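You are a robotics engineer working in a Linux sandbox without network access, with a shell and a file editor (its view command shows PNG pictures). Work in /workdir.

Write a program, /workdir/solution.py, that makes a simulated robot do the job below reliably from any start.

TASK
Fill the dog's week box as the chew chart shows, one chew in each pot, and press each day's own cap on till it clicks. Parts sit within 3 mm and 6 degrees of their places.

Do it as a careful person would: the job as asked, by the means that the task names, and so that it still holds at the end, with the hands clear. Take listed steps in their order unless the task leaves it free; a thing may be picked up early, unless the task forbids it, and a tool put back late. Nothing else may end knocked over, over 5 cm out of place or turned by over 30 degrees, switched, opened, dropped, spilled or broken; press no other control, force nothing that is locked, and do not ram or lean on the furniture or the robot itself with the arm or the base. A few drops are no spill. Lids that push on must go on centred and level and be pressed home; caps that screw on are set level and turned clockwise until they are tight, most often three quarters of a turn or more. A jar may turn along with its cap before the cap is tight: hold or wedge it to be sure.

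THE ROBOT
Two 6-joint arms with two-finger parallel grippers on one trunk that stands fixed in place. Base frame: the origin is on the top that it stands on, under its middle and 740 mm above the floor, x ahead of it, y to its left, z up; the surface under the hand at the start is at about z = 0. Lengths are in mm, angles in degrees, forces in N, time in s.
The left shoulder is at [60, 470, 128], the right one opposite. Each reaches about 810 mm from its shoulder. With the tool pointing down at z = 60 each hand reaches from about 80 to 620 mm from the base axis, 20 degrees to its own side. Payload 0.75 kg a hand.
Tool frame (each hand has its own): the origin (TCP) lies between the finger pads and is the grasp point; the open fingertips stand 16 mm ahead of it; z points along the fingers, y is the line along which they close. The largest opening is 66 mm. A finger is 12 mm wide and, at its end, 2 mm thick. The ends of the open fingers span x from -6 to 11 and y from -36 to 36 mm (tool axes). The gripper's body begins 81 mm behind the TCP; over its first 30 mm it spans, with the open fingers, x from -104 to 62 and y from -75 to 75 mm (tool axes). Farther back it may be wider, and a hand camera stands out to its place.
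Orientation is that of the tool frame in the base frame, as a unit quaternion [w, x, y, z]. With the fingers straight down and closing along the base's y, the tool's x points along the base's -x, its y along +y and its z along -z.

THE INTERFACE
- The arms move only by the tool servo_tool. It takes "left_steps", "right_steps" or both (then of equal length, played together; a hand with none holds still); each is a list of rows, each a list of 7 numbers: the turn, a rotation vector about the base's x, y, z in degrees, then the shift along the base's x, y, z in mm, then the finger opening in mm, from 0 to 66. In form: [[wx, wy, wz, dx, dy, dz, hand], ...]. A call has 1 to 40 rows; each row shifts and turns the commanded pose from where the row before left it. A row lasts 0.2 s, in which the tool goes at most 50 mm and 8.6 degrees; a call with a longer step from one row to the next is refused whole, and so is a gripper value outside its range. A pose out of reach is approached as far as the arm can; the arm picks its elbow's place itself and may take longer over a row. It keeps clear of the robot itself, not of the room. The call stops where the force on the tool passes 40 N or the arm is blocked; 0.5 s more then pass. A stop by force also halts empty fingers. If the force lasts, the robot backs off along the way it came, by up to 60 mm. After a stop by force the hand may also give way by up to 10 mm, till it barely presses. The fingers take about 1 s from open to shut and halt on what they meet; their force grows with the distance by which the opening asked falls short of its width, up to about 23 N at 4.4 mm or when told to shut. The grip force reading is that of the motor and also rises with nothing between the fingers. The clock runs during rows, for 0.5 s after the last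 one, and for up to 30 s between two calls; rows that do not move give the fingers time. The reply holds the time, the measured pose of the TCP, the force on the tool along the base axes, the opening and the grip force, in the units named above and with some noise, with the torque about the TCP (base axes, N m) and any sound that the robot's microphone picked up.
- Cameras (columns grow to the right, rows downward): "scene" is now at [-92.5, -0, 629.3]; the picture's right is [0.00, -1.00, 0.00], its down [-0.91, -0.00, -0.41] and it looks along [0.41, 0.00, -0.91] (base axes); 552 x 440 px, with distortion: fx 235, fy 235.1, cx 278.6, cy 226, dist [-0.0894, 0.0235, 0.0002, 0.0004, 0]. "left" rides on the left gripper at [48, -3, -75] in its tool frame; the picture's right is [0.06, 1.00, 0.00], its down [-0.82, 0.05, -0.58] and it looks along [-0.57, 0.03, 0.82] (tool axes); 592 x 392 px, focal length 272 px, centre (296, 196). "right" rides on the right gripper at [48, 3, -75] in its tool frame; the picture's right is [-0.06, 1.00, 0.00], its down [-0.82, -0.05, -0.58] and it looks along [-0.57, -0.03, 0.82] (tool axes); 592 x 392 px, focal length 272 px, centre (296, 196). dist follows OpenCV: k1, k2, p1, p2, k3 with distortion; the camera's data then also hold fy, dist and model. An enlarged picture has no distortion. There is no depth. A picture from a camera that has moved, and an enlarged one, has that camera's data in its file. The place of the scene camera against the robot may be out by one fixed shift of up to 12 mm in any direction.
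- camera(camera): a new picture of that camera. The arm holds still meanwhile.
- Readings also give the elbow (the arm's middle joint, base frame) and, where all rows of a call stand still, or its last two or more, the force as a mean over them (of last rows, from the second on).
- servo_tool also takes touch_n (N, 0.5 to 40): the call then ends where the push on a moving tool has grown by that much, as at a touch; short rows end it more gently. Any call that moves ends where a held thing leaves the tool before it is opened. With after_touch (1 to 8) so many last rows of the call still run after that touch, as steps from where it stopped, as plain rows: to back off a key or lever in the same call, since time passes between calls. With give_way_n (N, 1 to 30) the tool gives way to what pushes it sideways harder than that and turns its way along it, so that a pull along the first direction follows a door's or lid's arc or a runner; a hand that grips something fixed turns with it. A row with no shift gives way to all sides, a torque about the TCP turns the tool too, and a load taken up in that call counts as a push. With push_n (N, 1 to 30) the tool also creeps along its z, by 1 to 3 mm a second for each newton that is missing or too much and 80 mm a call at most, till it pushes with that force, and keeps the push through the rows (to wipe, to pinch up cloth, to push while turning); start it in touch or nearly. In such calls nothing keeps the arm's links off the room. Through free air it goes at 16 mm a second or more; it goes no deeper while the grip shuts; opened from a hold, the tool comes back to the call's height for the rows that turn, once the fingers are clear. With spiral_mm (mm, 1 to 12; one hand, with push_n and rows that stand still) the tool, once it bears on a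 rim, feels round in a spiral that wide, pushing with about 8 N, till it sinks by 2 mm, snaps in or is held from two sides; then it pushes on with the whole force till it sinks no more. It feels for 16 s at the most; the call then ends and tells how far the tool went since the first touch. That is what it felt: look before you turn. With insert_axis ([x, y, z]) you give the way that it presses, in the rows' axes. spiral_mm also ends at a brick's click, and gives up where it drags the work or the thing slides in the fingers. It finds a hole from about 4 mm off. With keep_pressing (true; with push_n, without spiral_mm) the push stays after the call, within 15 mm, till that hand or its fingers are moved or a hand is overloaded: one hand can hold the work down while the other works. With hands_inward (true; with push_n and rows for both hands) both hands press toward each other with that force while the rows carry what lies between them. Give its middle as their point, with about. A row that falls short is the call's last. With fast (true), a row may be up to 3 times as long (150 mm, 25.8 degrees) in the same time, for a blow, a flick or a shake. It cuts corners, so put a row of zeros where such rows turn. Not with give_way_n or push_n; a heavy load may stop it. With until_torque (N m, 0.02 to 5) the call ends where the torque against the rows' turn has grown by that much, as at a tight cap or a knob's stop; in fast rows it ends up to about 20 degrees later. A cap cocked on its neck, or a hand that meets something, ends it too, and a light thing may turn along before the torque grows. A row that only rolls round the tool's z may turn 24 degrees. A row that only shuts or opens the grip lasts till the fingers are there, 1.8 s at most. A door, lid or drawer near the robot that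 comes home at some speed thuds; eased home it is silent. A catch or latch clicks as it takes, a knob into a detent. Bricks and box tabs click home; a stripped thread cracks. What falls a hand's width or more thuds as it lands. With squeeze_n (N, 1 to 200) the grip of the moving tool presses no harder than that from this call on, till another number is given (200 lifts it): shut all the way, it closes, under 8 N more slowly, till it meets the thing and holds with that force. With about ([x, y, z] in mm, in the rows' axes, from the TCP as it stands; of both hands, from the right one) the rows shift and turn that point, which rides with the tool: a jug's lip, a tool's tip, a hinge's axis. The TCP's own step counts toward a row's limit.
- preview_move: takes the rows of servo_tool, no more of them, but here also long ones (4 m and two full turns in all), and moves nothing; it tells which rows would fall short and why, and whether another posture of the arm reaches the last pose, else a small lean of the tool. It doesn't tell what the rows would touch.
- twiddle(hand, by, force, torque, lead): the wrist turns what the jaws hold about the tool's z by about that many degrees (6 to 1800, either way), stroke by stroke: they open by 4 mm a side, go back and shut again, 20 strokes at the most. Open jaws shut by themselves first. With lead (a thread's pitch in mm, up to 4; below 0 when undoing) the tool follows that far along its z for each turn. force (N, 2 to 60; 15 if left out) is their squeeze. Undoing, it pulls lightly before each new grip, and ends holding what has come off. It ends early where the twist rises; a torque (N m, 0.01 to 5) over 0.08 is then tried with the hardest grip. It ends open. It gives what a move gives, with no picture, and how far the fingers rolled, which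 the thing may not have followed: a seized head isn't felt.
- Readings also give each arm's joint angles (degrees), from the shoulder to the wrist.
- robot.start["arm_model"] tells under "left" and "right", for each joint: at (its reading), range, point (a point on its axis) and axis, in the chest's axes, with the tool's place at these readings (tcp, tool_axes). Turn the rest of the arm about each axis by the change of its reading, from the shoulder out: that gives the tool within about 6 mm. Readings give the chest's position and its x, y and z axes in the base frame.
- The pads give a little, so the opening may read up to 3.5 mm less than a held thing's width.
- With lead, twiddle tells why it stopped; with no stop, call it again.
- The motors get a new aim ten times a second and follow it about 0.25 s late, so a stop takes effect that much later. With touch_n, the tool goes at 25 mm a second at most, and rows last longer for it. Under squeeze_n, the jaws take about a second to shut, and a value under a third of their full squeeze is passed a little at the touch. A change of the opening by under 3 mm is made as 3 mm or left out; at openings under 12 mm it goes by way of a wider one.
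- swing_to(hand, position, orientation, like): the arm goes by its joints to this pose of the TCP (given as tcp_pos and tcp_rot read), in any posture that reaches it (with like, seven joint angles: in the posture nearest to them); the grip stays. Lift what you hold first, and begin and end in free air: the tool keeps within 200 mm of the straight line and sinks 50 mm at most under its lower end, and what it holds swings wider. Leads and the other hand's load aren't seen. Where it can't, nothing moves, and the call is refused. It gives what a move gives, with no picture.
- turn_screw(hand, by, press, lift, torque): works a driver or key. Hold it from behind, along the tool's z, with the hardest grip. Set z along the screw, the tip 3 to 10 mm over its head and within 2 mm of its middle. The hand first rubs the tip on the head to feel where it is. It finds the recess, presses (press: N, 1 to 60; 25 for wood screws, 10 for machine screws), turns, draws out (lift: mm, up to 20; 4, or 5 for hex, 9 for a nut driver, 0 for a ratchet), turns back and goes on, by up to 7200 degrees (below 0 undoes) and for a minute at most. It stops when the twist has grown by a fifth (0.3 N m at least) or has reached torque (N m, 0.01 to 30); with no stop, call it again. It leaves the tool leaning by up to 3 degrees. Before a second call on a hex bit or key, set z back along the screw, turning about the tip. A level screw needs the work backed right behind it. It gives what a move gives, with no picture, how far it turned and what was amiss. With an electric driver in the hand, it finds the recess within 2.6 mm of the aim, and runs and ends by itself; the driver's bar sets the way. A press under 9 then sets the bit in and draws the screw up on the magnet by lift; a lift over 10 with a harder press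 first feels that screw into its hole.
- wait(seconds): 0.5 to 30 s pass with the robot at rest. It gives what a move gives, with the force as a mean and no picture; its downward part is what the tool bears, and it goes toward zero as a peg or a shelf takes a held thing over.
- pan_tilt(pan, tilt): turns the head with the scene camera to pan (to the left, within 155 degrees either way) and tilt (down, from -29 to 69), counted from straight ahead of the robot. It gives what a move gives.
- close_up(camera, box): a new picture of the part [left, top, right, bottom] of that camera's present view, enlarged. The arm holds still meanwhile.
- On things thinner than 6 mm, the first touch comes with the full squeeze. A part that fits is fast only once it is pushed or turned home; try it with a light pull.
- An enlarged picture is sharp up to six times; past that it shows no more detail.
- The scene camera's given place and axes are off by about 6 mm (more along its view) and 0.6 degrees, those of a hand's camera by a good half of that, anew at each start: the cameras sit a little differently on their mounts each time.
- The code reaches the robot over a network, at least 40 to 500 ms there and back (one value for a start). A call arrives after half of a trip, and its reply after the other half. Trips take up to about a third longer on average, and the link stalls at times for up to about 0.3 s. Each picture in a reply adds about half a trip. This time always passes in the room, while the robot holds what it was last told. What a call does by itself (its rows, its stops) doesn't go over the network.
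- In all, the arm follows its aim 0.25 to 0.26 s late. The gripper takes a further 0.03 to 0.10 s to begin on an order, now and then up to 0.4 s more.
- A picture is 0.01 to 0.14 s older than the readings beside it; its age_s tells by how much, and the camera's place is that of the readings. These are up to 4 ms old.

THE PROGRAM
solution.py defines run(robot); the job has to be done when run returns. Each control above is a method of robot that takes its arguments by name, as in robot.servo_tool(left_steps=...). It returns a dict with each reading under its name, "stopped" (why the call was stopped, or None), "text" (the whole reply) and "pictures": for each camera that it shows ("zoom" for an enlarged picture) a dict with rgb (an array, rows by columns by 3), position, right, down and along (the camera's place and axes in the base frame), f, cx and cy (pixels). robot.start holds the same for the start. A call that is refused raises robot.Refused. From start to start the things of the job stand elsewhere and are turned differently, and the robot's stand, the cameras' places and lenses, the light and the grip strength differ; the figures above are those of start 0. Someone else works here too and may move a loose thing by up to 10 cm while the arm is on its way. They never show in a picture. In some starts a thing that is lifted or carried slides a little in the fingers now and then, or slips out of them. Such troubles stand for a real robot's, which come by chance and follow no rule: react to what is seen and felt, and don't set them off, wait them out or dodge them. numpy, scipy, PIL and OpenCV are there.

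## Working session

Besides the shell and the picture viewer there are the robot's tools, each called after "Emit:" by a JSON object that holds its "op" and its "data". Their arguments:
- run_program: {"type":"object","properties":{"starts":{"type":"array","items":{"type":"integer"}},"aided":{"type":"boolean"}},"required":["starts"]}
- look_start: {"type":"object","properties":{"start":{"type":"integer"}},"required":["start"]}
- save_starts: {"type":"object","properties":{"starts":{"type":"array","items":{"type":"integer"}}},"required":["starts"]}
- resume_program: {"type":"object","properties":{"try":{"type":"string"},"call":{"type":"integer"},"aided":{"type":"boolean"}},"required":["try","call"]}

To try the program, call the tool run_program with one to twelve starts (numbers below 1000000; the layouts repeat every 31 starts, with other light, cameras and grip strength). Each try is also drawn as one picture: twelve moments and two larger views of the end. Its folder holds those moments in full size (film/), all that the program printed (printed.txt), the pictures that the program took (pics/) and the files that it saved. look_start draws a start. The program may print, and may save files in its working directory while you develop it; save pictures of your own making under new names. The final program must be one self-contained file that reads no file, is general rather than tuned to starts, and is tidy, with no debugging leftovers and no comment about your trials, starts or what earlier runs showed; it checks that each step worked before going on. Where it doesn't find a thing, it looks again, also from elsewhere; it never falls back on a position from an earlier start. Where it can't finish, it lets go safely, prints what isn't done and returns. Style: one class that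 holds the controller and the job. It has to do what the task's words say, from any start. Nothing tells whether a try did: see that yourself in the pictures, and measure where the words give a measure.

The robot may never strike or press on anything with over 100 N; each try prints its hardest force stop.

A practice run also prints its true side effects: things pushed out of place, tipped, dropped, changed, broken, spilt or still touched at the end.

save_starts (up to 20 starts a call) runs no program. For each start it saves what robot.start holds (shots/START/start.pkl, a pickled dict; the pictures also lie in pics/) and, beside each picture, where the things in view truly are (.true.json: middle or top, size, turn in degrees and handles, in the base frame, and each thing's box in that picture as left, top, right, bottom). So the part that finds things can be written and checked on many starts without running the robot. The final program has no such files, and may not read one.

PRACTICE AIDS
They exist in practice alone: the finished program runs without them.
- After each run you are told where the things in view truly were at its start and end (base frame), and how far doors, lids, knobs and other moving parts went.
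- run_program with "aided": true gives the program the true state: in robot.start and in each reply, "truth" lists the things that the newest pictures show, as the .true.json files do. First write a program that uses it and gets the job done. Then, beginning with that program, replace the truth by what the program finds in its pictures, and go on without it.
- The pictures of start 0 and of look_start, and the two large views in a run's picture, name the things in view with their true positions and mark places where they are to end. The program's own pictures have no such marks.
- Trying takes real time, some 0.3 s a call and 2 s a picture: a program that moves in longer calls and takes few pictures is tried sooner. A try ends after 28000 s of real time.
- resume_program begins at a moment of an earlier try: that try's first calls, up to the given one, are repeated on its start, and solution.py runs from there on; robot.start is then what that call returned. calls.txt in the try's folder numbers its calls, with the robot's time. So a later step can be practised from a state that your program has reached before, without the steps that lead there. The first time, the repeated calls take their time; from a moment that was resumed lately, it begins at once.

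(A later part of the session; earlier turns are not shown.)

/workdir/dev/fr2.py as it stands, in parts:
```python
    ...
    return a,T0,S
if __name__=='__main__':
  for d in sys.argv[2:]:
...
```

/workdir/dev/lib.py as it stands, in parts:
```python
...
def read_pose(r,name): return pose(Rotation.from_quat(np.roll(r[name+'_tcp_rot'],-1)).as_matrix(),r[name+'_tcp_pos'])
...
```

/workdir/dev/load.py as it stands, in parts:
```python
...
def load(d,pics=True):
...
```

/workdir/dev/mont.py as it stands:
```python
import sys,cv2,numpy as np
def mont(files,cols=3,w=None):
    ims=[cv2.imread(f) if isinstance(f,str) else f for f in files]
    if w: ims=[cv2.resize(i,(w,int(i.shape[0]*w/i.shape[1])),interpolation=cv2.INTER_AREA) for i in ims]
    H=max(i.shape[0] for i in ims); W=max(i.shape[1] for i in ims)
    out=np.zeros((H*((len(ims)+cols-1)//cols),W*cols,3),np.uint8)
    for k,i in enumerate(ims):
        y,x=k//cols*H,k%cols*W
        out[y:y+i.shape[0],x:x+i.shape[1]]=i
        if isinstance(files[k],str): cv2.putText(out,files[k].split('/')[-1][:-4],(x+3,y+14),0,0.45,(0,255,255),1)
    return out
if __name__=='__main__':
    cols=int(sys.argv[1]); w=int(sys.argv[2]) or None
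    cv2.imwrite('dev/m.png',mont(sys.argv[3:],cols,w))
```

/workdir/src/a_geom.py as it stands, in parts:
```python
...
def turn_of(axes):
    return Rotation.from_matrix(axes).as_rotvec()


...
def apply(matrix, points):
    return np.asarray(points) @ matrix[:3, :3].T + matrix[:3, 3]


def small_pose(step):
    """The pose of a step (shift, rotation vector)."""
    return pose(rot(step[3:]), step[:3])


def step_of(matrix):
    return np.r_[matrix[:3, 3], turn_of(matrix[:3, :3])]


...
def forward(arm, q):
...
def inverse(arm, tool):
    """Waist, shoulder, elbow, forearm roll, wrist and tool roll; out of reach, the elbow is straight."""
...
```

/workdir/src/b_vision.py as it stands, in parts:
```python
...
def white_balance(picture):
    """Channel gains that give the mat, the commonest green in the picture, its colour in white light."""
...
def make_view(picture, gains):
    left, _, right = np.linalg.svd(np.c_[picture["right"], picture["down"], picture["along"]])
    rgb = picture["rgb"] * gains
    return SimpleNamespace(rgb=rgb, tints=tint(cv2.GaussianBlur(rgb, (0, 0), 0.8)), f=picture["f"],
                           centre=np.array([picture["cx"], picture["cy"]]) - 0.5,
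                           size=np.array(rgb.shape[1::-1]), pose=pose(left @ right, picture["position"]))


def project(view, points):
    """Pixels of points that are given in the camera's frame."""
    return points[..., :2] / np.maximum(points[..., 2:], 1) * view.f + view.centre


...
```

```bash
cd /workdir && cat src/b_vision.py && cat dev/lib.py dev/load.py dev/rec.py
```

```text
# ---------------------------------------------------------------- shapes

def ring(radius, z, sides=48, middle=(0, 0)):
    angles = np.arange(sides) * 2 * np.pi / sides
    return np.c_[middle[0] + radius * np.cos(angles), middle[1] + radius * np.sin(angles), np.full(sides, z)]


def rounded(half, corner, z, middle=(0, 0)):
    """The border of a level rectangle with rounded corners."""
    arc = ring(corner, z, 24) @ rot_z(np.pi / 24).T
    arc[:, :2] += np.sign(arc[:, :2]) * (np.array(half) - corner) + middle
    return arc


def pot_middle(day, z=POT_TOP):
    return np.array([(day - 3) * POT_PITCH, POT_Y, z])


def cap_shape():
    """A cap with the middle of its lower edge at the origin."""
    return np.vstack([ring(CAP_RADIUS, 0), ring(CAP_RADIUS, CAP_HEIGHT - 1.5), ring(CAP_RADIUS - 1.5, CAP_HEIGHT)])


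def chew_shape(kind):
    """A chew with the middle of its foot at the origin."""
    def level(z, inset):
        if kind == "flea":
            return rounded((8 - inset, 8 - inset), 2.5 - inset, z)
        return ring(9 - inset, z) if kind == "joint" else ring(9.6 - inset, z, 6)
    return np.vstack([level(0, 1), level(1, 0), level(CHEW_HEIGHT - 1, 0), level(CHEW_HEIGHT, 1)])


def finger_shape(side, opening):
    corners = np.array([(5.8, 0, 16), (-4.8, 0, 16), (5.8, 2.4, 16), (-4.8, 2.4, 16),
                        (17.1, 5.6, -40), (17.1, 27.3, -40), (-28.2, 6.3, -49), (-28.2, 27.3, -49)])
    return (corners + (0, opening / 2, 0)) * (1, side, 1)


def box_parts(eye, capped=()):
    """The week box as convex (points, colour) parts, those first that are covered when seen from eye."""
    board = [rounded((BOARD_HALF[0] - inset, BOARD_HALF[1] - inset), 4 - inset, z)
             for z, inset in ((0, 2), (2, 0), (BOARD_TOP - 2.4, 0), (BOARD_TOP - 1, 0.6), (BOARD_TOP - 0.4, 2))]
    sides = [(x, y, z) for x in np.linspace(-160, 160, 9) for y in (-BOARD_HALF[1], BOARD_HALF[1]) for z in (2, 12)]
    parts = [(np.vstack(board + [sides]), "wood")]
    parts += [(rounded((20, 10), 5, BOARD_TOP, (pot_middle(day)[0], LABEL_Y)), DAYS[day]) for day in range(7)]
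    for day in sorted(range(7), key=lambda day: -abs(pot_middle(day)[0] - eye[0])):
        levels = ((POT_RADIUS, BOARD_TOP - 0.4), (POT_RADIUS, POT_TOP - 0.7), (POT_RADIUS - 0.7, POT_TOP))
        parts.append((np.vstack([ring(r, z, 48, pot_middle(day)) for r, z in levels]), "grey"))
        if day in capped:
            parts.append((cap_shape() + pot_middle(day, CAP_SEAT), DAYS[day]))
    return parts


# ---------------------------------------------------------------- pictures

def tint(rgb):
    """A colour without its brightness, so that shadows do not change it."""
    rgb = np.asarray(rgb, np.float32)
    red, green, blue = rgb[..., 0], rgb[..., 1], rgb[..., 2]
    total = red + green + blue + 10
    return np.stack([(red - green) / total, (red + green - 2 * blue) / (1.73 * total)], -1)


def likeness(tints, colour):
    """From 0 to 1; paleness may differ more than hue."""
    wanted = tint(COLOURS[colour])
    strength = np.hypot(*wanted)
    along = wanted / strength if strength else np.array([1, 0], np.float32)
    paler = (tints @ along - strength) / (0.04 + 0.22 * strength)
    aside = (tints[..., 1] * along[0] - tints[..., 0] * along[1]) / (0.04 + 0.07 * strength)
    return np.exp(-(paler ** 2 + aside ** 2) / 2)


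def white_balance(picture):
    """Channel gains that give the mat, the commonest green in the picture, its colour in white light."""
    pixels = cv2.blur(picture["rgb"].astype(np.float32), (5, 5))[::3, ::3].reshape(-1, 3)
    pixels = pixels[(pixels[:, 1] > 40) & (pixels[:, 1] < 115) & (pixels[:, 1] > 1.1 * pixels[:, 0])]
    tints, middle = tint(pixels), tint(COLOURS["mat"])
    for spread in (0.06, 0.04, 0.025, 0.02, 0.02):
        weights = np.exp(-((tints - middle) ** 2).sum(1) / (2 * spread ** 2))
        middle = weights @ tints / weights.sum()
    gains = np.array(COLOURS["mat"]) / (weights @ pixels)
    return (gains / gains.mean()).astype(np.float32)


def make_view(picture, gains):
    left, _, right = np.linalg.svd(np.c_[picture["right"], picture["down"], picture["along"]])
    rgb = picture["rgb"] * gains
    return SimpleNamespace(rgb=rgb, tints=tint(cv2.GaussianBlur(rgb, (0, 0), 0.8)), f=picture["f"],
                           centre=np.array([picture["cx"], picture["cy"]]) - 0.5,
                           size=np.array(rgb.shape[1::-1]), pose=pose(left @ right, picture["position"]))


def project(view, points):
    """Pixels of points that are given in the camera's frame."""
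    return points[..., :2] / np.maximum(points[..., 2:], 1) * view.f + view.centre


def on_level(view, pixels, z):
    """World points at height z that are seen at these pixels."""
    pixels = np.asarray(pixels, float)
    rays = np.concatenate([(pixels - view.centre) / view.f, np.ones_like(pixels[..., :1])], -1) @ view.pose[:3, :3].T
    return view.pose[:3, 3] + rays * (z - view.pose[2, 3]) / np.minimum(rays[..., 2:], -1e-3)


def sample(image, pixels, outside=0.0):
    pixels = np.asarray(pixels, np.float32)
    return cv2.remap(image, pixels[..., 0], pixels[..., 1], cv2.INTER_LINEAR, borderValue=(outside,) * 4)


def silhouette(view, points):
    """Those of the points (camera frame) that make up the outline, clockwise, and their pixels."""
    points = points[points[:, 2] > 12]
    if len(points) < 3:
        return points[:0], np.zeros((0, 2))
    pixels = project(view, points)
    order = cv2.convexHull(pixels.astype(np.float32), returnPoints=False).ravel()
    return points[order], pixels[order]


def paint(view, shapes):
    """For each pixel the number of the last shape (camera frame) that covers it, else -1."""
    owner = np.full(view.size[::-1], -1, np.int16)
    for number, points in enumerate(shapes):
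        pixels = silhouette(view, points)[1]
        if len(pixels) > 2:
            cv2.fillConvexPoly(owner, np.round(pixels * 4).astype(np.int32), number, shift=2)
    return owner


def visible_border(view, parts, placing, covers, spacing):
    """Points (parts' frame) on the visible borders between colours, their outward normals and parts."""
    shapes = [apply(placing, points) for points, _ in parts]
    owner = paint(view, shapes + list(covers))
    colours = np.array([colour for _, colour in parts] + [""] * (len(covers) + 1))
    found = [(np.zeros((0, 3)), np.zeros((0, 2)), np.zeros(0, int))]
    for number, shape in enumerate(shapes):
        corners, pixels = silhouette(view, shape)
        if len(corners) < 3:
            continue
        sides = np.roll(pixels, -1, 0) - pixels
        lengths = np.hypot(*sides.T) + 1e-9
        marks = np.arange(0, lengths.sum(), spacing)
        side = np.minimum(np.searchsorted(np.cumsum(lengths), marks), len(sides) - 1)
        share = (1 - (np.cumsum(lengths)[side] - marks) / lengths[side])[:, None]
        first, second = corners[side], np.roll(corners, -1, 0)[side]
        share = share * first[:, 2:] / (share * first[:, 2:] + (1 - share) * second[:, 2:])
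        points = first + share * (second - first)
        normals = sides[side][:, ::-1] * (1, -1) / lengths[side, None]
        at = project(view, points)
        keep = ((at > 5) & (at < view.size - 6)).all(1)
        points, normals, at = points[keep], normals[keep], at[keep]
        within, beyond = (owner[tuple(np.round(at + reach * normals).astype(int).T[::-1])] for reach in (-2.5, 3.5))
        keep = (within == number) & (beyond < number) & (colours[beyond] != colours[number])
        found.append((points[keep], normals[keep], np.full(keep.sum(), number)))
    points, normals, numbers = (np.concatenate(column) for column in zip(*found))
    return apply(inv(placing), points), normals, numbers


def find_edges(view, pixels, normals, colours, reach):
    """How far along each normal its colour ends, and how clearly (0 to 1)."""
    band = 7
    offsets = np.arange(-2 * reach - band, 2 * reach + band + 1) / 2
    lines = pixels[:, None] + offsets[:, None] * normals[:, None]
    across = normals[:, None, ::-1] * (1, -1)
    rgb = sum(sample(view.rgb, lines + side * across) for side in (-1, 0, 1)) / 3
    tints = tint(gaussian_filter1d(rgb, 1.0, axis=1))
    like = np.zeros(tints.shape[:2], np.float32)
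    for colour in set(colours):
        like[colours == colour] = likeness(tints[colours == colour], colour)
    like = uniform_filter1d(like, band, axis=1)
    drop = like[:, :-band - 1] - like[:, band + 1:]
    places = offsets[(band + 1) // 2:-(band + 1) // 2]
    best = (drop * np.exp(-(places / reach) ** 2 / 2)).argmax(1)
    rows = np.arange(len(best))
    slope = np.linalg.norm(gaussian_filter1d(rgb, 1.6, axis=1, order=1), axis=2)
    near = np.abs(offsets - places[best, None]) <= 2
    peak = np.clip((slope * near).argmax(1), 1, len(offsets) - 2)
    before, top, after = slope[rows, peak - 1], slope[rows, peak], slope[rows, peak + 1]
    between = np.clip((before - after) / np.minimum(2 * (before - 2 * top + after), -1e-6), -1, 1)
    return offsets[peak] + between / 2, drop[rows, best] * ((top >= before) & (top >= after))


def fit_outline(view, parts, placing, spread, covers=(), reaches=(10, 6, 4, 3), spacing=4.0):
    """Move the parts from their placing in the camera's frame till their outlines lie on colour borders.

    spread is the covariance of the step from the given placing, in the parts' frame. The result holds the
    new placing, what the picture alone tells about such a step (weight) and the share of the outline found.
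    """
    colours = np.array([colour for _, colour in parts])
    first, prior = placing, np.linalg.inv(spread)
    for reach in reaches:
        points, normals, numbers = visible_border(view, parts, placing, covers, spacing)
        if len(points) < 12:
            return SimpleNamespace(placing=first, weight=np.zeros((6, 6)), share=0.0, count=0, shares={})
        pixels = project(view, apply(placing, points))
        offsets, clarity = find_edges(view, pixels, normals, colours[numbers], reach)
        edges = pixels + offsets[:, None] * normals
        for scale in (reach / 1.5, reach / 2.5, reach / 4, reach / 5):
            seen = apply(placing, points)
            misses = ((edges - project(view, seen)) * normals).sum(1)
            pull = np.c_[normals, -(normals * seen[:, :2]).sum(1) / seen[:, 2]] * view.f / seen[:, 2:]
            pull = pull @ placing[:3, :3]
            slopes = np.c_[pull, np.cross(points, pull)]
            trust = np.clip(2.5 * clarity - 0.4, 0, 1) / (1 + (misses / scale) ** 2) ** 2
            weight = (slopes.T * trust) @ slopes / 2.5
            step = np.linalg.solve(weight + prior, slopes.T @ (trust * misses) / 2.5 - prior @ step_of(inv(first) @ placing))
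            placing = placing @ small_pose(step)
    found = (clarity > 0.25) & (np.abs(misses) < 1.2 + view.f / 1200)
    shares = {number: (found[numbers == number].sum(), (numbers == number).sum()) for number in set(numbers)}
    return SimpleNamespace(placing=placing, weight=weight, share=found.mean(), count=found.sum(), shares=shares,
                           dbg=(points, edges, found, misses, numbers))


def colour_probes(view, parts, placing, covers=(), count=500):
    """Points (parts' frame) spread over what is visible of the parts, each with its colour."""
    points, normals, numbers = visible_border(view, parts, placing, covers, 3.0)
    seen = apply(placing, points)
    seen[:, :2] -= 2.0 * normals
    pick = slice(None, None, max(1, len(points) // count))
    return apply(inv(placing), seen)[pick], np.array([colour for _, colour in parts])[numbers][pick]


def best_shift(view, parts, placing, covers, reach, turns=(0.0,), stride=3.0):
    """The placing, shifted and turned in the parts' xy plane, at which the picture has their colours."""
    points, colours = colour_probes(view, parts, placing, covers)
    if len(points) < 12:
        return placing
    eye = inv(placing)[:3, 3]
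    pivot = points[np.argsort(np.linalg.norm(points - eye, axis=1))[len(points) // 3]]
    line = np.arange(-reach, reach + 0.1, stride)
    shifts = np.array([(x, y, 0) for x in line for y in line])
    maps = {colour: cv2.GaussianBlur(likeness(view.tints, colour).astype(np.float32), (0, 0), 1.5) for colour in set(colours)}
    best = (-1, placing)
    for turn in turns:
        turned = placing @ pose(rot_z(turn), pivot - rot_z(turn) @ pivot)
        pixels = project(view, apply(turned, points[None] + shifts[:, None]))
        scores = sum(sample(maps[colour], pixels[:, colours == colour], 0.2).sum(1) * (1 if colour in DAYS else 0.5)
                     for colour in maps)
        if scores.max() > best[0]:
            best = (scores.max(), turned @ pose(place=shifts[scores.argmax()]))
    return best[1]


import glob
exec(''.join(open(f).read() for f in sorted(glob.glob('/workdir/src/[ab]_*.py'))))
from load import load
from mont import mont
np.set_printoptions(linewidth=200,suppress=True,precision=2)
def read_pose(r,name): return pose(Rotation.from_quat(np.roll(r[name+'_tcp_rot'],-1)).as_matrix(),r[name+'_tcp_pos'])
def draw(view,fit,k=1):
    im=np.clip(view.rgb[:,:,::-1]*1.3,0,255).astype(np.uint8).copy()
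    if k!=1: im=cv2.resize(im,None,fx=k,fy=k)
    if hasattr(fit,'dbg'):
        for u,ok in zip(project(view,apply(fit.placing,fit.dbg[0])),fit.dbg[2]): cv2.circle(im,tuple(np.round(((u+.5)*k-.5)*16).astype(int)),18,(0,255,0) if ok else (255,0,255),-1,cv2.LINE_AA,4)
    return im
import pickle,glob,cv2,os
def load(d,pics=True):
    L=pickle.load(open(d+'/log.pkl','rb'))
    if not pics: return L
    F=sorted(glob.glob(d+'/pics/*.png'),key=lambda f:int(os.path.basename(f).split('_')[0]))
    st=[f for f in F if os.path.basename(f).startswith('000_')]; F=[f for f in F if f not in st]
    n=sum(len(l[2]['pictures']) for l in L[1:]); F=F[len(F)-n:]
    for c,p in L[0][2]['pictures'].items():
        f=f'{d}/pics/000_{c}.png'
        if os.path.exists(f): p['rgb']=cv2.imread(f)[:,:,::-1].copy()
    for l in L[1:]:
        for c,p in l[2]['pictures'].items():
            f=F.pop(0); assert f.endswith(f'_{c}.png'),(f,c); p['rgb']=cv2.imread(f)[:,:,::-1].copy(); p['file']=f
    return L

import pickle as _pk
class _Rec:
    def __init__(s,robot):
        s._r=robot; s.start=robot.start; s.Refused=robot.Refused; s.log=[('start',{},s._strip(robot.start),'')]; s.tag=''
    def _strip(s,r):
        r=dict(r); r['pictures']={c:{k:v for k,v in p.items() if k!='rgb'} for c,p in r.get('pictures',{}).items()}; return r
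    def __getattr__(s,n):
        f=getattr(s._r,n)
        def g(**k):
            r=f(**k); s.log.append((n,k,s._strip(r),s.tag)); return r
        return g
    def save(s): _pk.dump(s.log,open('log.pkl','wb'))
```

```bash
cd /workdir && cat dev/core0.py && cat dev/exp1.py && cat dev/t_box.py
```

```text
import numpy as np, cv2
from types import SimpleNamespace
RAD=np.pi/180
def rot(w): return cv2.Rodrigues(np.asarray(w,float))[0]
def turn_of(R):
    from scipy.spatial.transform import Rotation
    return Rotation.from_matrix(R).as_rotvec()
def rot_y(a):
    c,s=np.cos(a),np.sin(a); return np.array([[c,0,s],[0,1,0],[-s,0,c]])
def rot_z(a):
    c,s=np.cos(a),np.sin(a); return np.array([[c,-s,0],[s,c,0],[0,0,1]])
def pose(R=None,p=(0,0,0)):
    T=np.eye(4)
    if R is not None: T[:3,:3]=R
    T[:3,3]=p; return T
def wrap(a): return (a+np.pi)%(2*np.pi)-np.pi
def tool_rot(yaw,lean=0.): return rot_z(yaw)@rot_y(np.pi-lean)
def forward(arm,q):
    R=rot_z(q[0])@rot_y(q[1]); p=arm.shoulder+arm.links[0]*R[:,2]
    R=R@rot_y(q[2]); p=p+arm.links[1]*R[:,2]
    R=R@rot_z(q[3])@rot_y(q[4])@rot_z(q[5])
    return pose(R,p+arm.links[2]*R[:,2])
def inverse(arm,T):
    a,b,c=arm.links; w=T[:3,3]-c*T[:3,2]-arm.shoulder; d=np.linalg.norm(w)
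    bend=np.arccos(np.clip((d*d-a*a-b*b)/(2*a*b),-1,1))
    az=np.arctan2(w[1],w[0]); sh=np.arctan2(np.hypot(w[0],w[1]),w[2])-np.arctan2(b*np.sin(bend),a+b*np.cos(bend))
    M=(rot_z(az)@rot_y(sh+bend)).T@T[:3,:3]
    return np.array([az,sh,bend,np.arctan2(M[1,2],M[0,2]),np.arccos(np.clip(M[2,2],-1,1)),np.arctan2(M[2,1],-M[2,0])])
def make_arm(start,name):
    m=start['arm_model'][name]; pt=np.array(m['point'])
    links=[np.linalg.norm(pt[3]-pt[1]),np.linalg.norm(pt[5]-pt[3]),np.linalg.norm(m['tcp']-pt[5])]
    w=np.array([.17,1.05,.7,.25,.35,.3])*RAD
    return SimpleNamespace(name=name,side=1 if name=='left' else -1,shoulder=pt[1]+start['chest position'],links=links,opening=66.,
        lead=np.zeros(6),friction=w,cov=np.array([np.diag([x*x,(.3*x)**2]) for x in w]))
def read_pose(r,name):
    from scipy.spatial.transform import Rotation
    return pose(Rotation.from_quat(np.roll(r[name+'_tcp_rot'],-1)).as_matrix(),r[name+'_tcp_pos'])
class Core:
    def __init__(s,robot):
        s.robot=robot; s.arms={n:make_arm(robot.start,n) for n in('left','right')}; s.note(robot.start)
    def note(s,r):
        s.last=r
        for a in s.arms.values():
            a.T=read_pose(r,a.name); q=inverse(a,a.T)
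            if hasattr(a,'q'): a.lead=a.lead-(q-a.q)
            a.q=q; a.width=r[a.name+'_gripper_width']; a.force=np.array(r[a.name+'_force'])
    def command(s,a,cmds,**k):
        prev=forward(a,a.q+a.lead); rows=[]
        for q in cmds:
            T=forward(a,q); w=turn_of(T[:3,:3]@prev[:3,:3].T)/RAD; d=T[:3,3]-prev[:3,3]; prev=T
            n=int(max(1,np.ceil(np.linalg.norm(w)/8.4),np.ceil(np.linalg.norm(d)/49)))
            rows+=[[*map(float,w/n),*map(float,d/n),float(a.opening)]]*n
        a.lead=cmds[-1]-a.q
        for i in range(0,len(rows),40):
            s.note(s.robot.servo_tool(**{a.name+'_steps':rows[i:i+40]},**k))
            if s.last['stopped']: break
        return s.last
    def follow(s,a,qs,hold=1,**k):
        qs=np.array([a.q,*qs]); dq=np.diff(qs,axis=0); q0=a.q
        lead=a.lead; cmds=[]; way=np.zeros(6); run=np.zeros(6)
        for q,d in zip(qs[1:],dq):
            moving=abs(d)>.02*RAD
            run=np.where(moving&(np.sign(d)!=way),0,run)+d
            way=np.where(moving,np.sign(d),way)
            new=np.where(moving,way*a.friction,lead)
            if not cmds: cmds.append(a.q+new)
            lead=new; cmds.append(q+lead)
        r=s.command(a,cmds+[cmds[-1]]*hold,**k)
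        travel=abs(dq).sum(); a.dbg=(way*(abs(run)>.4*RAD),a.lead.copy(),a.friction.copy())
        for j in range(6):
            P=a.cov[j]+np.diag([(.008*travel)**2+(.03*RAD)**2,(.001*travel*a.friction[j]/RAD)**2])
            if abs(run[j])>.4*RAD and not r['stopped']:
                H=np.array([1,-way[j]]); K=P@H/(H@P@H+(.15*RAD)**2); d=-K*(a.lead[j]-way[j]*a.friction[j])
                a.lead[j]+=d[0]; a.friction[j]+=d[1]; P=P-np.outer(K,H@P)
            a.cov[j]=P
        return r
    def line(s,a,T,step=30,**k):
        q=inverse(a,T); d=T[:3,3]-a.T[:3,3]
        n=int(max(1,np.ceil(np.linalg.norm(d)/step),np.ceil(abs(q[5]-a.q[5]-(q[0]-a.q[0]))/RAD/7)))
        qs=[]
        for t in np.arange(1,n+1)/n:
            R=forward(a,a.q+(q-a.q)*t)[:3,:3]; qs.append(inverse(a,pose(R,a.T[:3,3]+d*t)))
        r=s.follow(a,qs,**k)
        a.err=(a.T[:3,3]-T[:3,3],(a.q-q)/RAD)
        return r
    def grip(s,a,w,rows=1,**k):
        a.opening=w; return s.command(a,[a.q+a.lead]*rows,**k)
    def park(s,a):
        az=a.side*30*RAD
        s.line(a,pose(tool_rot(az),[a.shoulder[0]+240*np.cos(az),a.shoulder[1]+240*np.sin(az),200]),step=40)
def run(robot):
    robot=_Rec(robot); out=open('dev.txt','w')
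    try: go(robot,out)
    finally: robot.save(); out.close()
def go(robot,out):
    c=Core(robot); L,R=c.arms['left'],c.arms['right']; rng=np.random.default_rng(0)
    for a in(L,R): c.park(a)
    robot.tag='scene'; c.note(robot.pan_tilt(pan=0,tilt=58)); r=robot.camera(camera='scene'); p=r['pictures']['scene']; TT=r['truth']; T={t['name']:t for t in TT}
    robot.tag='tile'
    for x in(0,252):
        for y in(40,180): robot.close_up(camera='scene',box=[x,y,x+300,y+240])
    for n in('week box','chew dish','chew chart'):
        if n in T and 'box' in T[n]:
            b=np.array(T[n]['box'])+[-12,-12,12,12]; robot.tag=n; robot.close_up(camera='scene',box=[int(v) for v in np.clip(b,0,[552,440]*2)])
    def ok(a,X):
        q=inverse(a,X)/RAD
        return 25<q[2]<150 and abs(q[5])<165 and 20<q[4]<120 and np.hypot(*X[:2,3])>170
    def mv(a,X,tag=None,zoom=None):
        c.line(a,X); print(a.name,a.err[0].round(1),a.err[1].round(2),(a.friction/RAD).round(2),c.last['stopped'],file=out)
        if tag:
            robot.tag=tag; robot.camera(camera=a.name)
            if zoom: robot.tag=tag+'_z'; robot.close_up(camera=a.name,box=zoom)
    def up(X,z): X=X.copy(); X[2,3]=z; return X
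    B=T['week box']; by=B['yaw']*RAD; Rb=rot_z(by)
    for a in(L,R):
        robot.tag='fingers'; robot.close_up(camera=a.name,box=[176,80,416,240])
        n=0; first=True
        for k in range(200):
            i=rng.integers(7); p=np.array(B['centre'])+Rb@[(i-3)*46,11.3,0]; p[2]=rng.choice([72,80,100,125])
            az=np.arctan2(*(p-a.shoulder)[1::-1]); yaw=by+np.pi*(abs(wrap(by-az))>np.pi/2)+(n>=6)*rng.uniform(-1,1)*1.
            X=pose(tool_rot(yaw,rng.choice([0,0,10,20])*RAD),p)
            if not ok(a,X) or (first and not ok(a,up(X,125))): continue
            if first: mv(a,up(X,125)); first=False
            mv(a,X,'box',[146,0,446,200]); n+=1
            if n in(3,5):
                for _ in range(3):
                    X=X.copy(); X[:3,3]+=rng.uniform(-3,3,3); mv(a,X,'boxfine')
            if n==9: break
        if n: mv(a,up(a.T,max(110,a.T[2,3])))
        if a is L:
            ch=[t for t in TT if t['name'].endswith(' chew')]; p=np.mean([t['centre'] for t in ch],0); az=np.arctan2(*(p-a.shoulder)[1::-1])
            X=pose(tool_rot(az),p)
            if np.hypot(*(p-a.shoulder)[:2])>220:
                mv(a,up(X,120),'dish'); c.grip(a,36)
                for t in ch[:4]:
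                    X=pose(tool_rot(az+rng.uniform(-.6,.6)),t['centre']); mv(a,up(X,58),'chew '+t['name'],[206,60,386,180])
                mv(a,up(X,120))
        else:
            n=0
            for t in TT:
                p=np.array(t['centre']); az=np.arctan2(*(p-a.shoulder)[1::-1]); X=pose(tool_rot(az),p)
                if t['name'].endswith('cap') and p[0]<400 and np.hypot(*(p-a.shoulder)[:2])>230 and ok(a,up(X,100)) and n<4:
                    mv(a,up(X,100),'cap '+t['name']); mv(a,up(X,55),'cap '+t['name'],[196,50,396,190]); mv(a,up(X,100)); n+=1
        c.park(a)
from lib import *
import time,pickle
ims=[];data={};cols={}
for s in (3,7,19,24,26,29):
    L=load(f'runs/007_start{s}');B=[t for t in L[4][2]['truth'] if t['name']=='week box'][0];box=pose(rot_z(B['yaw']*DEG),[*B['centre'][:2],0])
    G={h:white_balance(L[0][2]['pictures'][h]) for h in('left','right')};print(s,G)
    for n,k,r,tag in L[1:]:
        if n=='servo_tool': last=r
        if not r['pictures']: continue
        h=k['camera']
        if h=='scene': continue
        v=make_view(list(r['pictures'].values())[0],G[h]);tool=read_pose(last,h)
        if tag=='fingers':
            M=inv(v.pose)@tool;f=fit_outline(v,[(finger_shape(x,last[h+'_gripper_width']),'grey') for x in(-1,1)],M,np.diag([3,3,3,.005,.005,.005])**2,reaches=(30,20,10,5,3,3))
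            mount=inv(f.placing);print(h,'mount',mount[:3,3]-inv(M)[:3,3],round(f.share,2));im0=draw(v,f)
            if s in(19,29) and h=='right':ims.append(im0)
        if tag.startswith('box'):
            cov=[apply(inv(mount),finger_shape(x,last[h+'_gripper_width']-1)) for x in(-1,1)];t=time.time()
            M=inv(v.pose)@box;parts=box_parts(inv(M)[:3,3])
            if tag!='box_z':
                M=best_shift(v,parts,M,cov,24,np.array([-2,0,2])*DEG)
                f=fit_outline(v,parts,M,np.diag([10,10,10,.05,.05,.05])**2,cov);f0=f
                data.setdefault((s,h),[]).append((tool,v.pose,box@inv(f.placing),f.weight,f.placing,last))
            else:
                f=fit_outline(v,parts,f0.placing,np.diag([10,10,10,.05,.05,.05])**2,cov,(6,4,3))
                e=box@inv(f0.placing)@inv(mount);ez=box@inv(f.placing)@inv(mount)
                if s in(19,29): print('   ',round(f0.share,2),round(f.share,2),'true-read',e[:3,3]-tool[:3,3],turn_of(e[:3,:3]@tool[:3,:3].T)/DEG,'zoom-plain',ez[:3,3]-e[:3,3],turn_of(ez[:3,:3]@e[:3,:3].T)/DEG,round(time.time()-t,2))
                if s in(19,29) and len(data[s,h])==7 and h=='right': ims+=[imp,draw(v,f)]
                P,C=colour_probes(v,parts,f.placing,cov);rgb=sample(v.rgb,project(v,apply(f.placing,P))[None])[0]
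                for c in set(C): cols.setdefault(c,[]).append(np.median(rgb[C==c],0))
            imp=draw(v,f)
for c,x in cols.items(): x=np.array(x);print(c,np.median(x,0).round(),tint(COLOURS[c]),np.median(tint(x),0),np.percentile(tint(x),[10,90],axis=0).T.ravel())
pickle.dump(data,open('dev/boxdata.pkl','wb'));cv2.imwrite('dev/m.png',mont(ims,3))
```

View /workdir/start0/pics/000_scene.png

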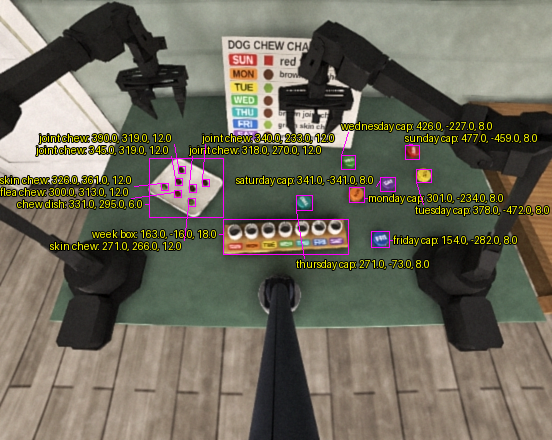

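View /workdir/dev/m.png

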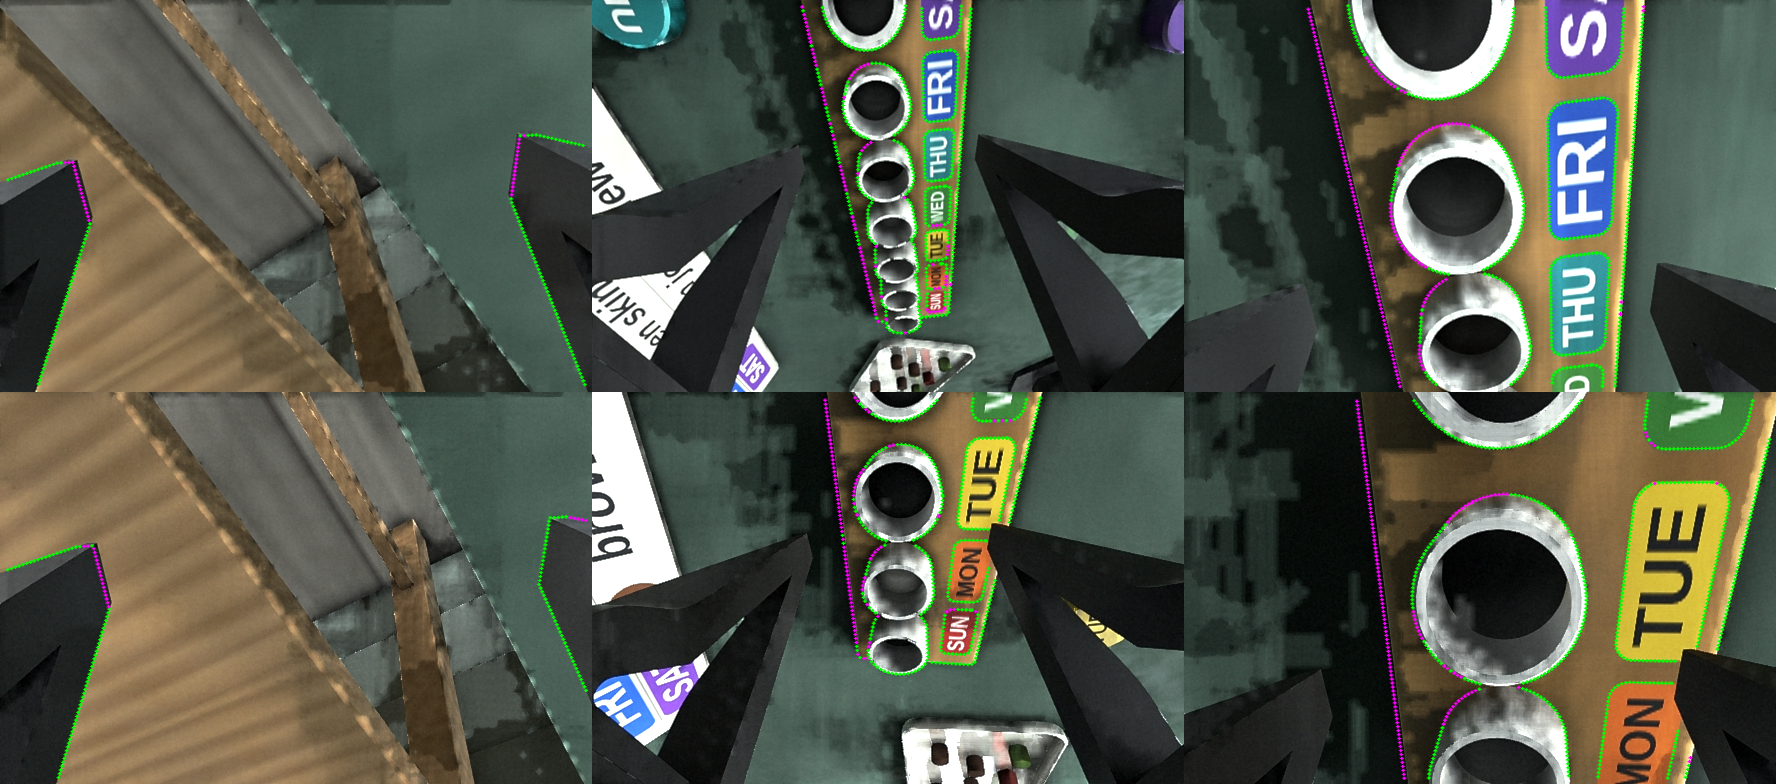

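```bash
cd /workdir && cat > dev/t_err.py <<'EOF'
from lib import *
import pickle
from scipy.optimize import least_squares
D=pickle.load(open('dev/boxdata.pkl','rb'))
st=pickle.load(open('shots/0/start.pkl','rb'))
def make_arm(start,name):
    m=start['arm_model'][name]; pt=np.array(m['point'])
    return SimpleNamespace(shoulder=pt[1]+start['chest position'],links=[np.linalg.norm(pt[3]-pt[1]),np.linalg.norm(pt[5]-pt[3]),np.linalg.norm(m['tcp']-pt[5])])
for (s,h),rows in D.items():
    L=load(f'runs/007_start{s}',False);arm=make_arm(L[0][2],h)
    if len(rows)<6: continue
    qs=[inverse(arm,r[0]) for r in rows]
    def model(x,q,r):
        g=np.array([0,np.sin(q[1])*x[12]+np.sin(q[1]+q[2])*x[13],np.sin(q[1]+q[2])*x[14],0,np.sin(q[1]+q[2]+q[4])*x[15],0])
        return forward(arm,q+(x[:6]+g)*DEG)@inv(r[0])@r[1]@small_pose(np.r_[x[6:9],x[9:12]*DEG])
    sig=np.array([2,2,2,3,3,3,2,2,2,.4,.4,.4,1,1,1,1.])
    def res(x,raw=False):
        out=[];E=[]
        for q,r in zip(qs,rows):
            cam=model(x,q,r);box=r[2]@r[4]
            e=step_of(inv(r[4])@inv(cam)@box)
            W=np.linalg.cholesky(r[3]+1e-6*np.eye(6));out.append(W.T@e/3)
            tt=r[2]@inv(r[1])@r[0];mt=cam@inv(r[1])@r[0];E.append(np.r_[tt[:3,3]-mt[:3,3],turn_of(tt[:3,:3]@mt[:3,:3].T)/DEG])
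        return np.array(E) if raw else np.r_[np.concatenate(out),x/sig]
    x=least_squares(res,np.zeros(16),loss='soft_l1').x;E=res(x,True)
    print(s,h,len(rows),'q',x[:6].round(1),'mount',x[6:12].round(1),'flex',x[12:].round(1),'| med abs',np.median(abs(E),0).round(2),'max',abs(E).max(0).round(1))
EOF
python3 dev/t_err.py
```

```text
3 left 15 q [-0.3 -0.   0.8  2.5  1.  -2.2] mount [-1.   3.6 -3.3  0.5  0.5  0.2] flex [ 0.   0.6 -1.2  0.3] | med abs [1.13 0.2  1.04 0.16 0.75 0.04] max [3.2 0.7 1.5 0.5 1.4 0.1]
3 right 15 q [ 0.2  0.3 -0.5  0.4  0.2  3.6] mount [-0.   1.8 -3.6  0.   0.1  0.1] flex [-0.3  0.1  0.   0.2] | med abs [0.45 0.17 0.31 0.09 0.27 0.02] max [0.9 0.7 0.8 0.4 0.6 0.1]
7 left 15 q [ 0.9 -0.2  0.7 -3.4 -1.  -0.6] mount [0.1 1.9 0.6 0.  0.2 0.1] flex [-0.1 -0.  -0.5 -0.4] | med abs [0.26 0.24 0.24 0.1  0.16 0.03] max [1.1 0.4 0.7 0.2 0.5 0.2]
7 right 15 q [ 0.8  1.  -1.6 -3.8  1.8  1.6] mount [-7.7  0.4  3.2  0.7  1.1  1.7] flex [-0.5  0.3  0.9  0.2] | med abs [1.39 0.27 0.39 0.11 1.24 0.14] max [2.  2.9 1.2 2.1 1.5 0.5]
19 left 15 q [ 0.6 -0.1  0.3 -0.1  1.  -1.6] mount [ 1.5  3.5 -1.5  1.   0.3  0.1] flex [ 0.4  0.  -0.4  0.5] | med abs [0.35 0.28 0.56 0.21 0.24 0.04] max [1.1 0.6 1.2 0.3 0.9 0.1]
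19 right 15 q [-1.2  0.2  0.1  3.8  0.2  0.4] mount [-0.2  0.2 -4.2 -0.3 -0.1 -0.1] flex [-0.1 -0.5 -0.  -0.6] | med abs [0.33 0.23 0.24 0.1  0.27 0.04] max [1.  5.2 0.8 5.5 0.5 1.9]
24 left 15 q [-0.8  0.7 -0.8  3.   1.2 -3.3] mount [-2.   3.1  1.5  0.1 -0.2 -0.1] flex [-0.3  0.1 -0.   0.2] | med abs [0.16 0.22 0.15 0.07 0.13 0.03] max [1.5 0.6 0.5 0.4 1.2 0.1]
24 right 15 q [ 0.1 -0.2  0.5  0.2 -0.9  1.9] mount [ 5.   0.5  4.6 -0.2 -0.7 -0.4] flex [ 0.4 -0.1 -0.5  0.8] | med abs [0.36 0.36 0.23 0.06 0.07 0.05] max [1.2 2.  1.1 0.7 0.3 0.4]
26 left 15 q [-0.5  0.3 -0.4  0.3 -0.9  0.5] mount [ 0.5  1.4  0.1 -0.2 -0.5 -0.3] flex [ 0.2 -0.3 -0.  -0.3] | med abs [0.37 0.39 0.43 0.2  0.3  0.02] max [0.9 0.8 1.  0.3 0.5 0.1]
26 right 15 q [-0.2 -0.3  3.   0.3 -0.1 -1.5] mount [-2.   4.2 -2.   0.1  0.6  0.4] flex [ 0.2  0.1 -2.7 -0.9] | med abs [0.67 0.4  0.47 0.33 0.31 0.09] max [2.1 1.2 1.3 0.6 1.  0.4]
29 left 15 q [ 0.6 -0.6  0.9 -1.1  0.4 -1.8] mount [ 1.   0.1 -2.3  0.1  0.2  0.1] flex [ 0.3  0.  -0.5  0. ] | med abs [0.13 0.17 0.22 0.08 0.09 0.05] max [0.7 0.8 0.8 0.3 0.4 0.1]
29 right 15 q [ 2.3  0.1  0.9 -3.7 -2.8  0.4] mount [-2.5  1.5 -1.2 -0.4 -0.8 -0.2] flex [ 0.2 -0.2 -0.2 -0.8] | med abs [0.38 0.24 0.47 0.22 0.33 0.06] max [1.  1.3 1.3 1.  1.1 0.7]
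```

```bash
cd /workdir && cat > dev/t_f.py <<'EOF'
from lib import *
ims=[]
for s in (3,7,19,24,26,29):
    L=load(f'runs/007_start{s}')
    for n,k,r,tag in L[1:]:
        if r['pictures'] and tag.startswith('chew') and tag.endswith('_z'):
            im=list(r['pictures'].values())[0]['rgb'][:,:,::-1]; ims.append((255*(im/255)**.6).astype(np.uint8));break
cv2.imwrite('dev/m.png',mont(ims,3))
EOF
python3 dev/t_f.py
```

```text
(no output)
```

View /workdir/dev/m.png

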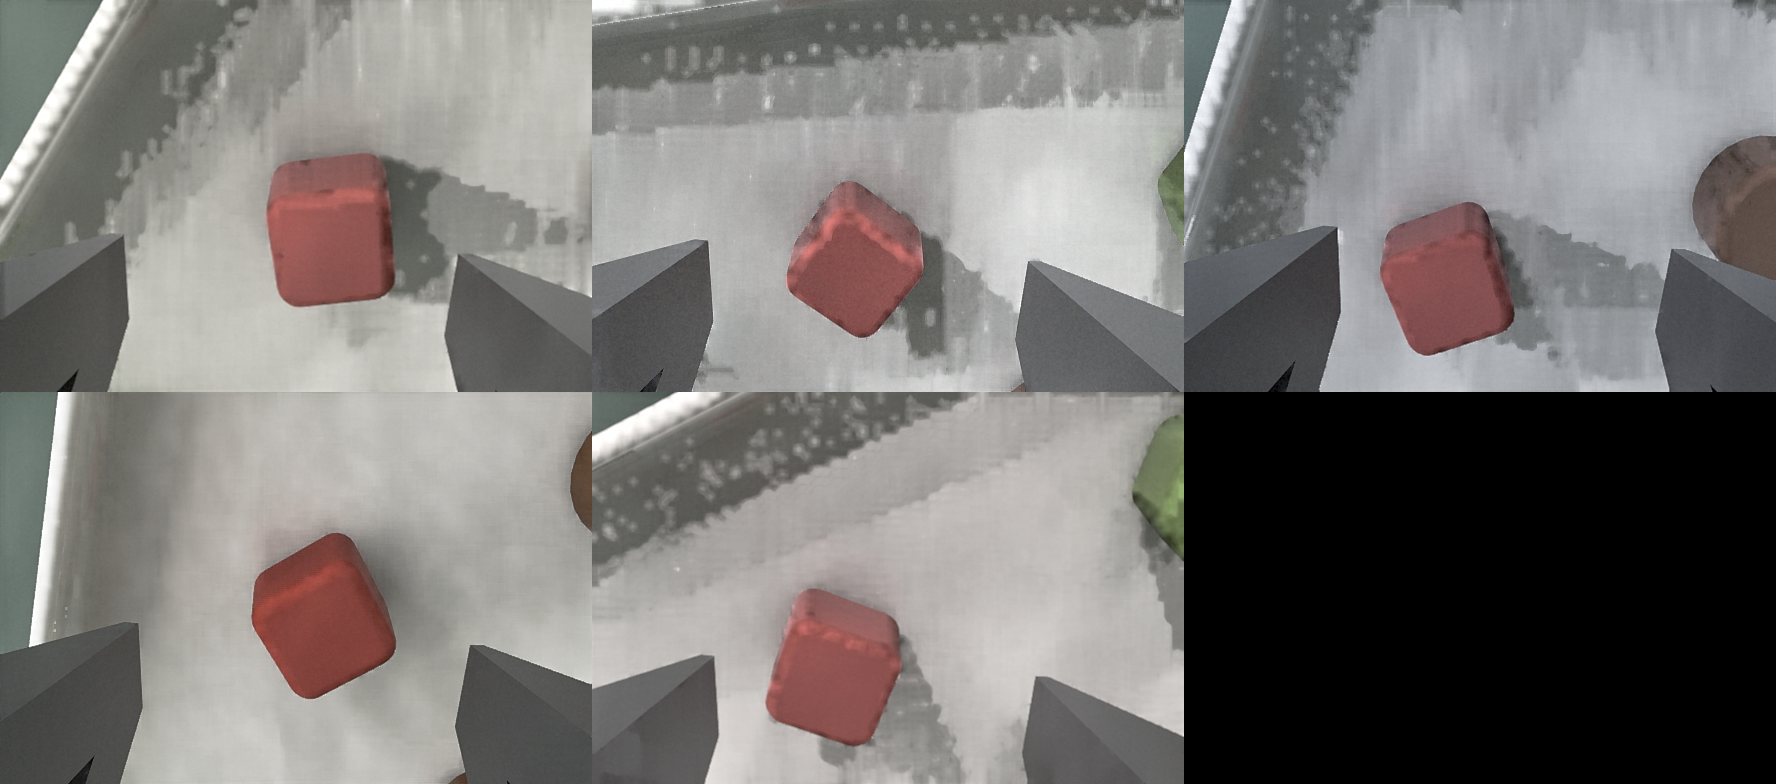

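```bash
cd /workdir && cat > dev/t_f.py <<'EOF'
from lib import *
from scipy.optimize import minimize
import pickle
TIP=np.array([(5.8,2.4,16),(5.8,0,16),(-4.8,0,16)]);OUT=np.array([.2,.44,-1]);FAR=np.array([-.36,.1,-1])
def outline(P,side,opening):
    a,b,c=np.array([(5.8,P[0],16),(5.8,0,16),(P[1],0,16)]);o=a+14*np.array([.2,P[2],-1]);f=c+14*np.array([-.36,P[3],-1])
    return (np.array([o,a,b,c,f])+(0,opening/2,0))*(1,side,1)
def match(view,corners,reach):
    lg=cv2.GaussianBlur(np.log(view.rgb+25),(0,0),1.0);gx,gy=np.gradient(lg,axis=1),np.gradient(lg,axis=0)
    total=0;n=0
    for p,q in zip(corners,corners[1:]):
        d=q-p;l=np.hypot(*d);st=np.tanh(np.linalg.norm(gx*d[1]-gy*d[0],axis=2)/l/.25).astype(np.float32)
        for t in np.arange(.5,l,1.5)/l:
            total=total+cv2.getRectSubPix(st,(2*reach+1,)*2,tuple(p+t*d));n+=1
    total/=n;y,x=np.unravel_index(total[1:-1,1:-1].argmax(),(2*reach-1,)*2);w=total[y:y+3,x:x+3]
    sub=lambda a:(a[0]-a[2])/(2*(a[0]-2*a[1]+a[2])-1e-9)
    return np.array([x+1+sub(w[1]),y+1+sub(w[:,1])])-reach,w[1,1]
def fit(view,tool,opening,P):
    M=inv(view.pose)@tool;A=[];b=[];sc=[]
    for side in(-1,1):
        pts=apply(M,outline(P,side,opening));px=project(view,pts);sh,s=match(view,px,int(view.f*.075));sc.append(s)
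        u=(px[2]+sh-view.centre)/view.f;a=np.c_[np.eye(2),-u];A.append(a);b.append(-a@pts[2])
    A=np.vstack(A);b=np.concatenate(b);t=np.linalg.lstsq(A,b,rcond=None)[0]
    return t,np.linalg.norm(A@t-b),min(sc)
P0=[2.4,-4.8,.44,.1]
if __name__=='__main__':
    cal=[];allv={}
    for s in (3,7,19,24,26,29):
        L=load(f'runs/007_start{s}');G={h:white_balance(L[0][2]['pictures'][h]) for h in('left','right')}
        for n,k,r,tag in L[1:]:
            if n=='servo_tool': last=r
            if not r['pictures'] or k['camera']=='scene': continue
            h=k['camera'];v=make_view(list(r['pictures'].values())[0],G[h]);it=(v,read_pose(last,h),last[h+'_gripper_width'])
            kind=tag.split()[0]+('_z' if 'zoom' in r['pictures'] else '')
            if kind=='chew_z': cal.append(it)
            allv.setdefault((s,h),{}).setdefault(kind,[]).append(it)
    r=minimize(lambda P:-np.mean([fit(*c,P)[2] for c in cal[::2]]),P0,method='Nelder-Mead',options=dict(maxfev=80,initial_simplex=np.array(P0)+np.vstack([np.zeros(4),np.diag([-.7,.5,.05,.03])])));print(r.x,r.fun)
    for key,d in allv.items():
        for kind in('fingers_z','box','cap','chew','chew_z'):
            if kind in d:
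                R=[fit(*c,r.x) for c in d[kind]];T=np.array([x[0] for x in R]);m=np.median(T,0)
                print(key,kind,len(R),m,'dev',np.percentile(abs(T-m),75,axis=0),'res %.2f score %.2f'%(np.median([x[1] for x in R]),np.median([x[2] for x in R])),'w',d[kind][0][2])
EOF
python3 dev/t_f.py
```

```text
[ 1.84 -4.09  0.57  0.06] -0.6616386771202087
(3, 'left') fingers_z 1 [-1.03 -3.85  2.93] dev [0. 0. 0.] res 0.55 score 0.25 w 66.0
(3, 'left') box 9 [ 2.45  0.41 -6.42] dev [3.37 3.22 9.66] res 1.32 score 0.43 w 66.0
(3, 'right') fingers_z 1 [-0.54 -3.94  2.08] dev [0. 0. 0.] res 0.87 score 0.27 w 66.0
(3, 'right') box 9 [-0.97 -4.48  0.9 ] dev [0.25 0.45 0.68] res 0.36 score 0.42 w 66.0
(3, 'right') cap 6 [-1.24 -3.83  0.91] dev [0.33 0.65 0.61] res 0.30 score 0.36 w 66.0
(7, 'left') fingers_z 1 [-0.88 -4.91 -2.51] dev [0. 0. 0.] res 0.04 score 0.27 w 66.1
(7, 'left') box 9 [-1.11 -4.06 -2.11] dev [0.36 0.37 0.33] res 0.32 score 0.49 w 66.1
(7, 'left') chew 4 [-1.1  -4.02 -3.22] dev [0.11 0.12 0.32] res 0.07 score 0.63 w 36.0
(7, 'left') chew_z 4 [-1.17 -4.32 -2.22] dev [0.1  0.06 0.21] res 0.06 score 0.61 w 36.0
(7, 'right') fingers_z 1 [ 1.16  0.25 -4.73] dev [0. 0. 0.] res 0.35 score 0.43 w 66.1
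(7, 'right') box 9 [ 1.08 -0.66 -5.66] dev [0.22 0.32 0.23] res 0.28 score 0.63 w 66.1
(7, 'right') cap 6 [ 0.7  -0.26 -5.11] dev [0.08 0.21 0.09] res 0.41 score 0.56 w 66.1
(19, 'left') fingers_z 1 [-2.41 -4.58  1.08] dev [0. 0. 0.] res 0.34 score 0.24 w 66.0
(19, 'left') box 9 [-2.39 -4.04  1.52] dev [0.88 0.45 2.63] res 0.39 score 0.52 w 66.0
(19, 'left') chew 4 [-2.72 -4.14  1.28] dev [0.11 0.14 0.39] res 0.27 score 0.72 w 36.0
(19, 'left') chew_z 4 [-2.73 -4.37  1.88] dev [0.11 0.12 0.31] res 0.32 score 0.68 w 36.0
(19, 'right') fingers_z 1 [-0.21 -1.88  1.17] dev [0. 0. 0.] res 0.12 score 0.45 w 66.0
(19, 'right') box 9 [-0.29 -3.18  0.16] dev [0.79 0.61 0.6 ] res 0.20 score 0.58 w 66.0
(19, 'right') cap 8 [-0.95 -2.67  0.08] dev [1.39 1.13 2.98] res 0.12 score 0.38 w 66.0
(24, 'left') fingers_z 1 [ 2.06 -4.47 -2.02] dev [0. 0. 0.] res 0.25 score 0.29 w 66.0
(24, 'left') box 9 [ 2.57 -5.   -2.54] dev [0.4  0.49 0.31] res 0.31 score 0.41 w 66.0
(24, 'left') chew 4 [ 2.67 -4.68 -2.49] dev [0.15 0.19 0.18] res 0.12 score 0.79 w 36.1
(24, 'left') chew_z 4 [ 2.68 -4.91 -2.04] dev [0.21 0.2  0.22] res 0.21 score 0.69 w 36.1
(24, 'right') fingers_z 1 [ 0.38 -4.07 -5.38] dev [0. 0. 0.] res 0.39 score 0.34 w 66.0
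(24, 'right') box 9 [-0.16 -3.52 -4.65] dev [0.98 2.1  6.63] res 0.25 score 0.52 w 66.0
(24, 'right') cap 8 [ 0.4  -3.25 -4.88] dev [0.12 0.43 0.29] res 0.39 score 0.44 w 66.0
(26, 'left') fingers_z 1 [ 0.23 -4.35 -2.16] dev [0. 0. 0.] res 0.24 score 0.49 w 66.0
(26, 'left') box 9 [ 0.23 -4.52 -1.95] dev [0.12 0.37 0.27] res 0.33 score 0.60 w 66.0
(26, 'left') chew 4 [ 0.13 -4.3  -2.23] dev [0.12 0.04 0.19] res 0.27 score 0.80 w 36.0
(26, 'left') chew_z 4 [ 0.17 -4.46 -1.68] dev [0.18 0.15 0.19] res 0.24 score 0.74 w 36.0
(26, 'right') fingers_z 1 [-0.91 -3.47  0.52] dev [0. 0. 0.] res 0.38 score 0.60 w 66.0
(26, 'right') box 9 [-0.81 -4.7  -0.56] dev [0.23 0.48 0.35] res 0.30 score 0.69 w 66.0
(26, 'right') cap 8 [-1.43 -4.06 -0.28] dev [0.05 0.32 0.15] res 0.31 score 0.70 w 66.0
(29, 'left') fingers_z 1 [-1.8  -0.76  1.19] dev [0. 0. 0.] res 0.48 score 0.24 w 66.1
(29, 'left') box 9 [-1.58 -1.34  1.21] dev [0.28 0.54 0.52] res 0.15 score 0.57 w 66.1
(29, 'left') chew 4 [-1.75 -0.97  0.32] dev [0.16 0.07 0.25] res 0.33 score 0.73 w 36.0
(29, 'left') chew_z 4 [-1.73 -1.21  1.69] dev [0.13 0.29 0.12] res 0.29 score 0.50 w 36.0
(29, 'right') fingers_z 1 [ 4.36 -2.94 -1.01] dev [0. 0. 0.] res 0.21 score 0.34 w 66.1
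(29, 'right') box 9 [ 3.24 -3.32 -1.38] dev [0.31 0.4  0.65] res 0.14 score 0.54 w 66.1
(29, 'right') cap 8 [ 3.33 -3.15 -1.25] dev [0.33 0.27 0.24] res 0.16 score 0.56 w 66.1
```

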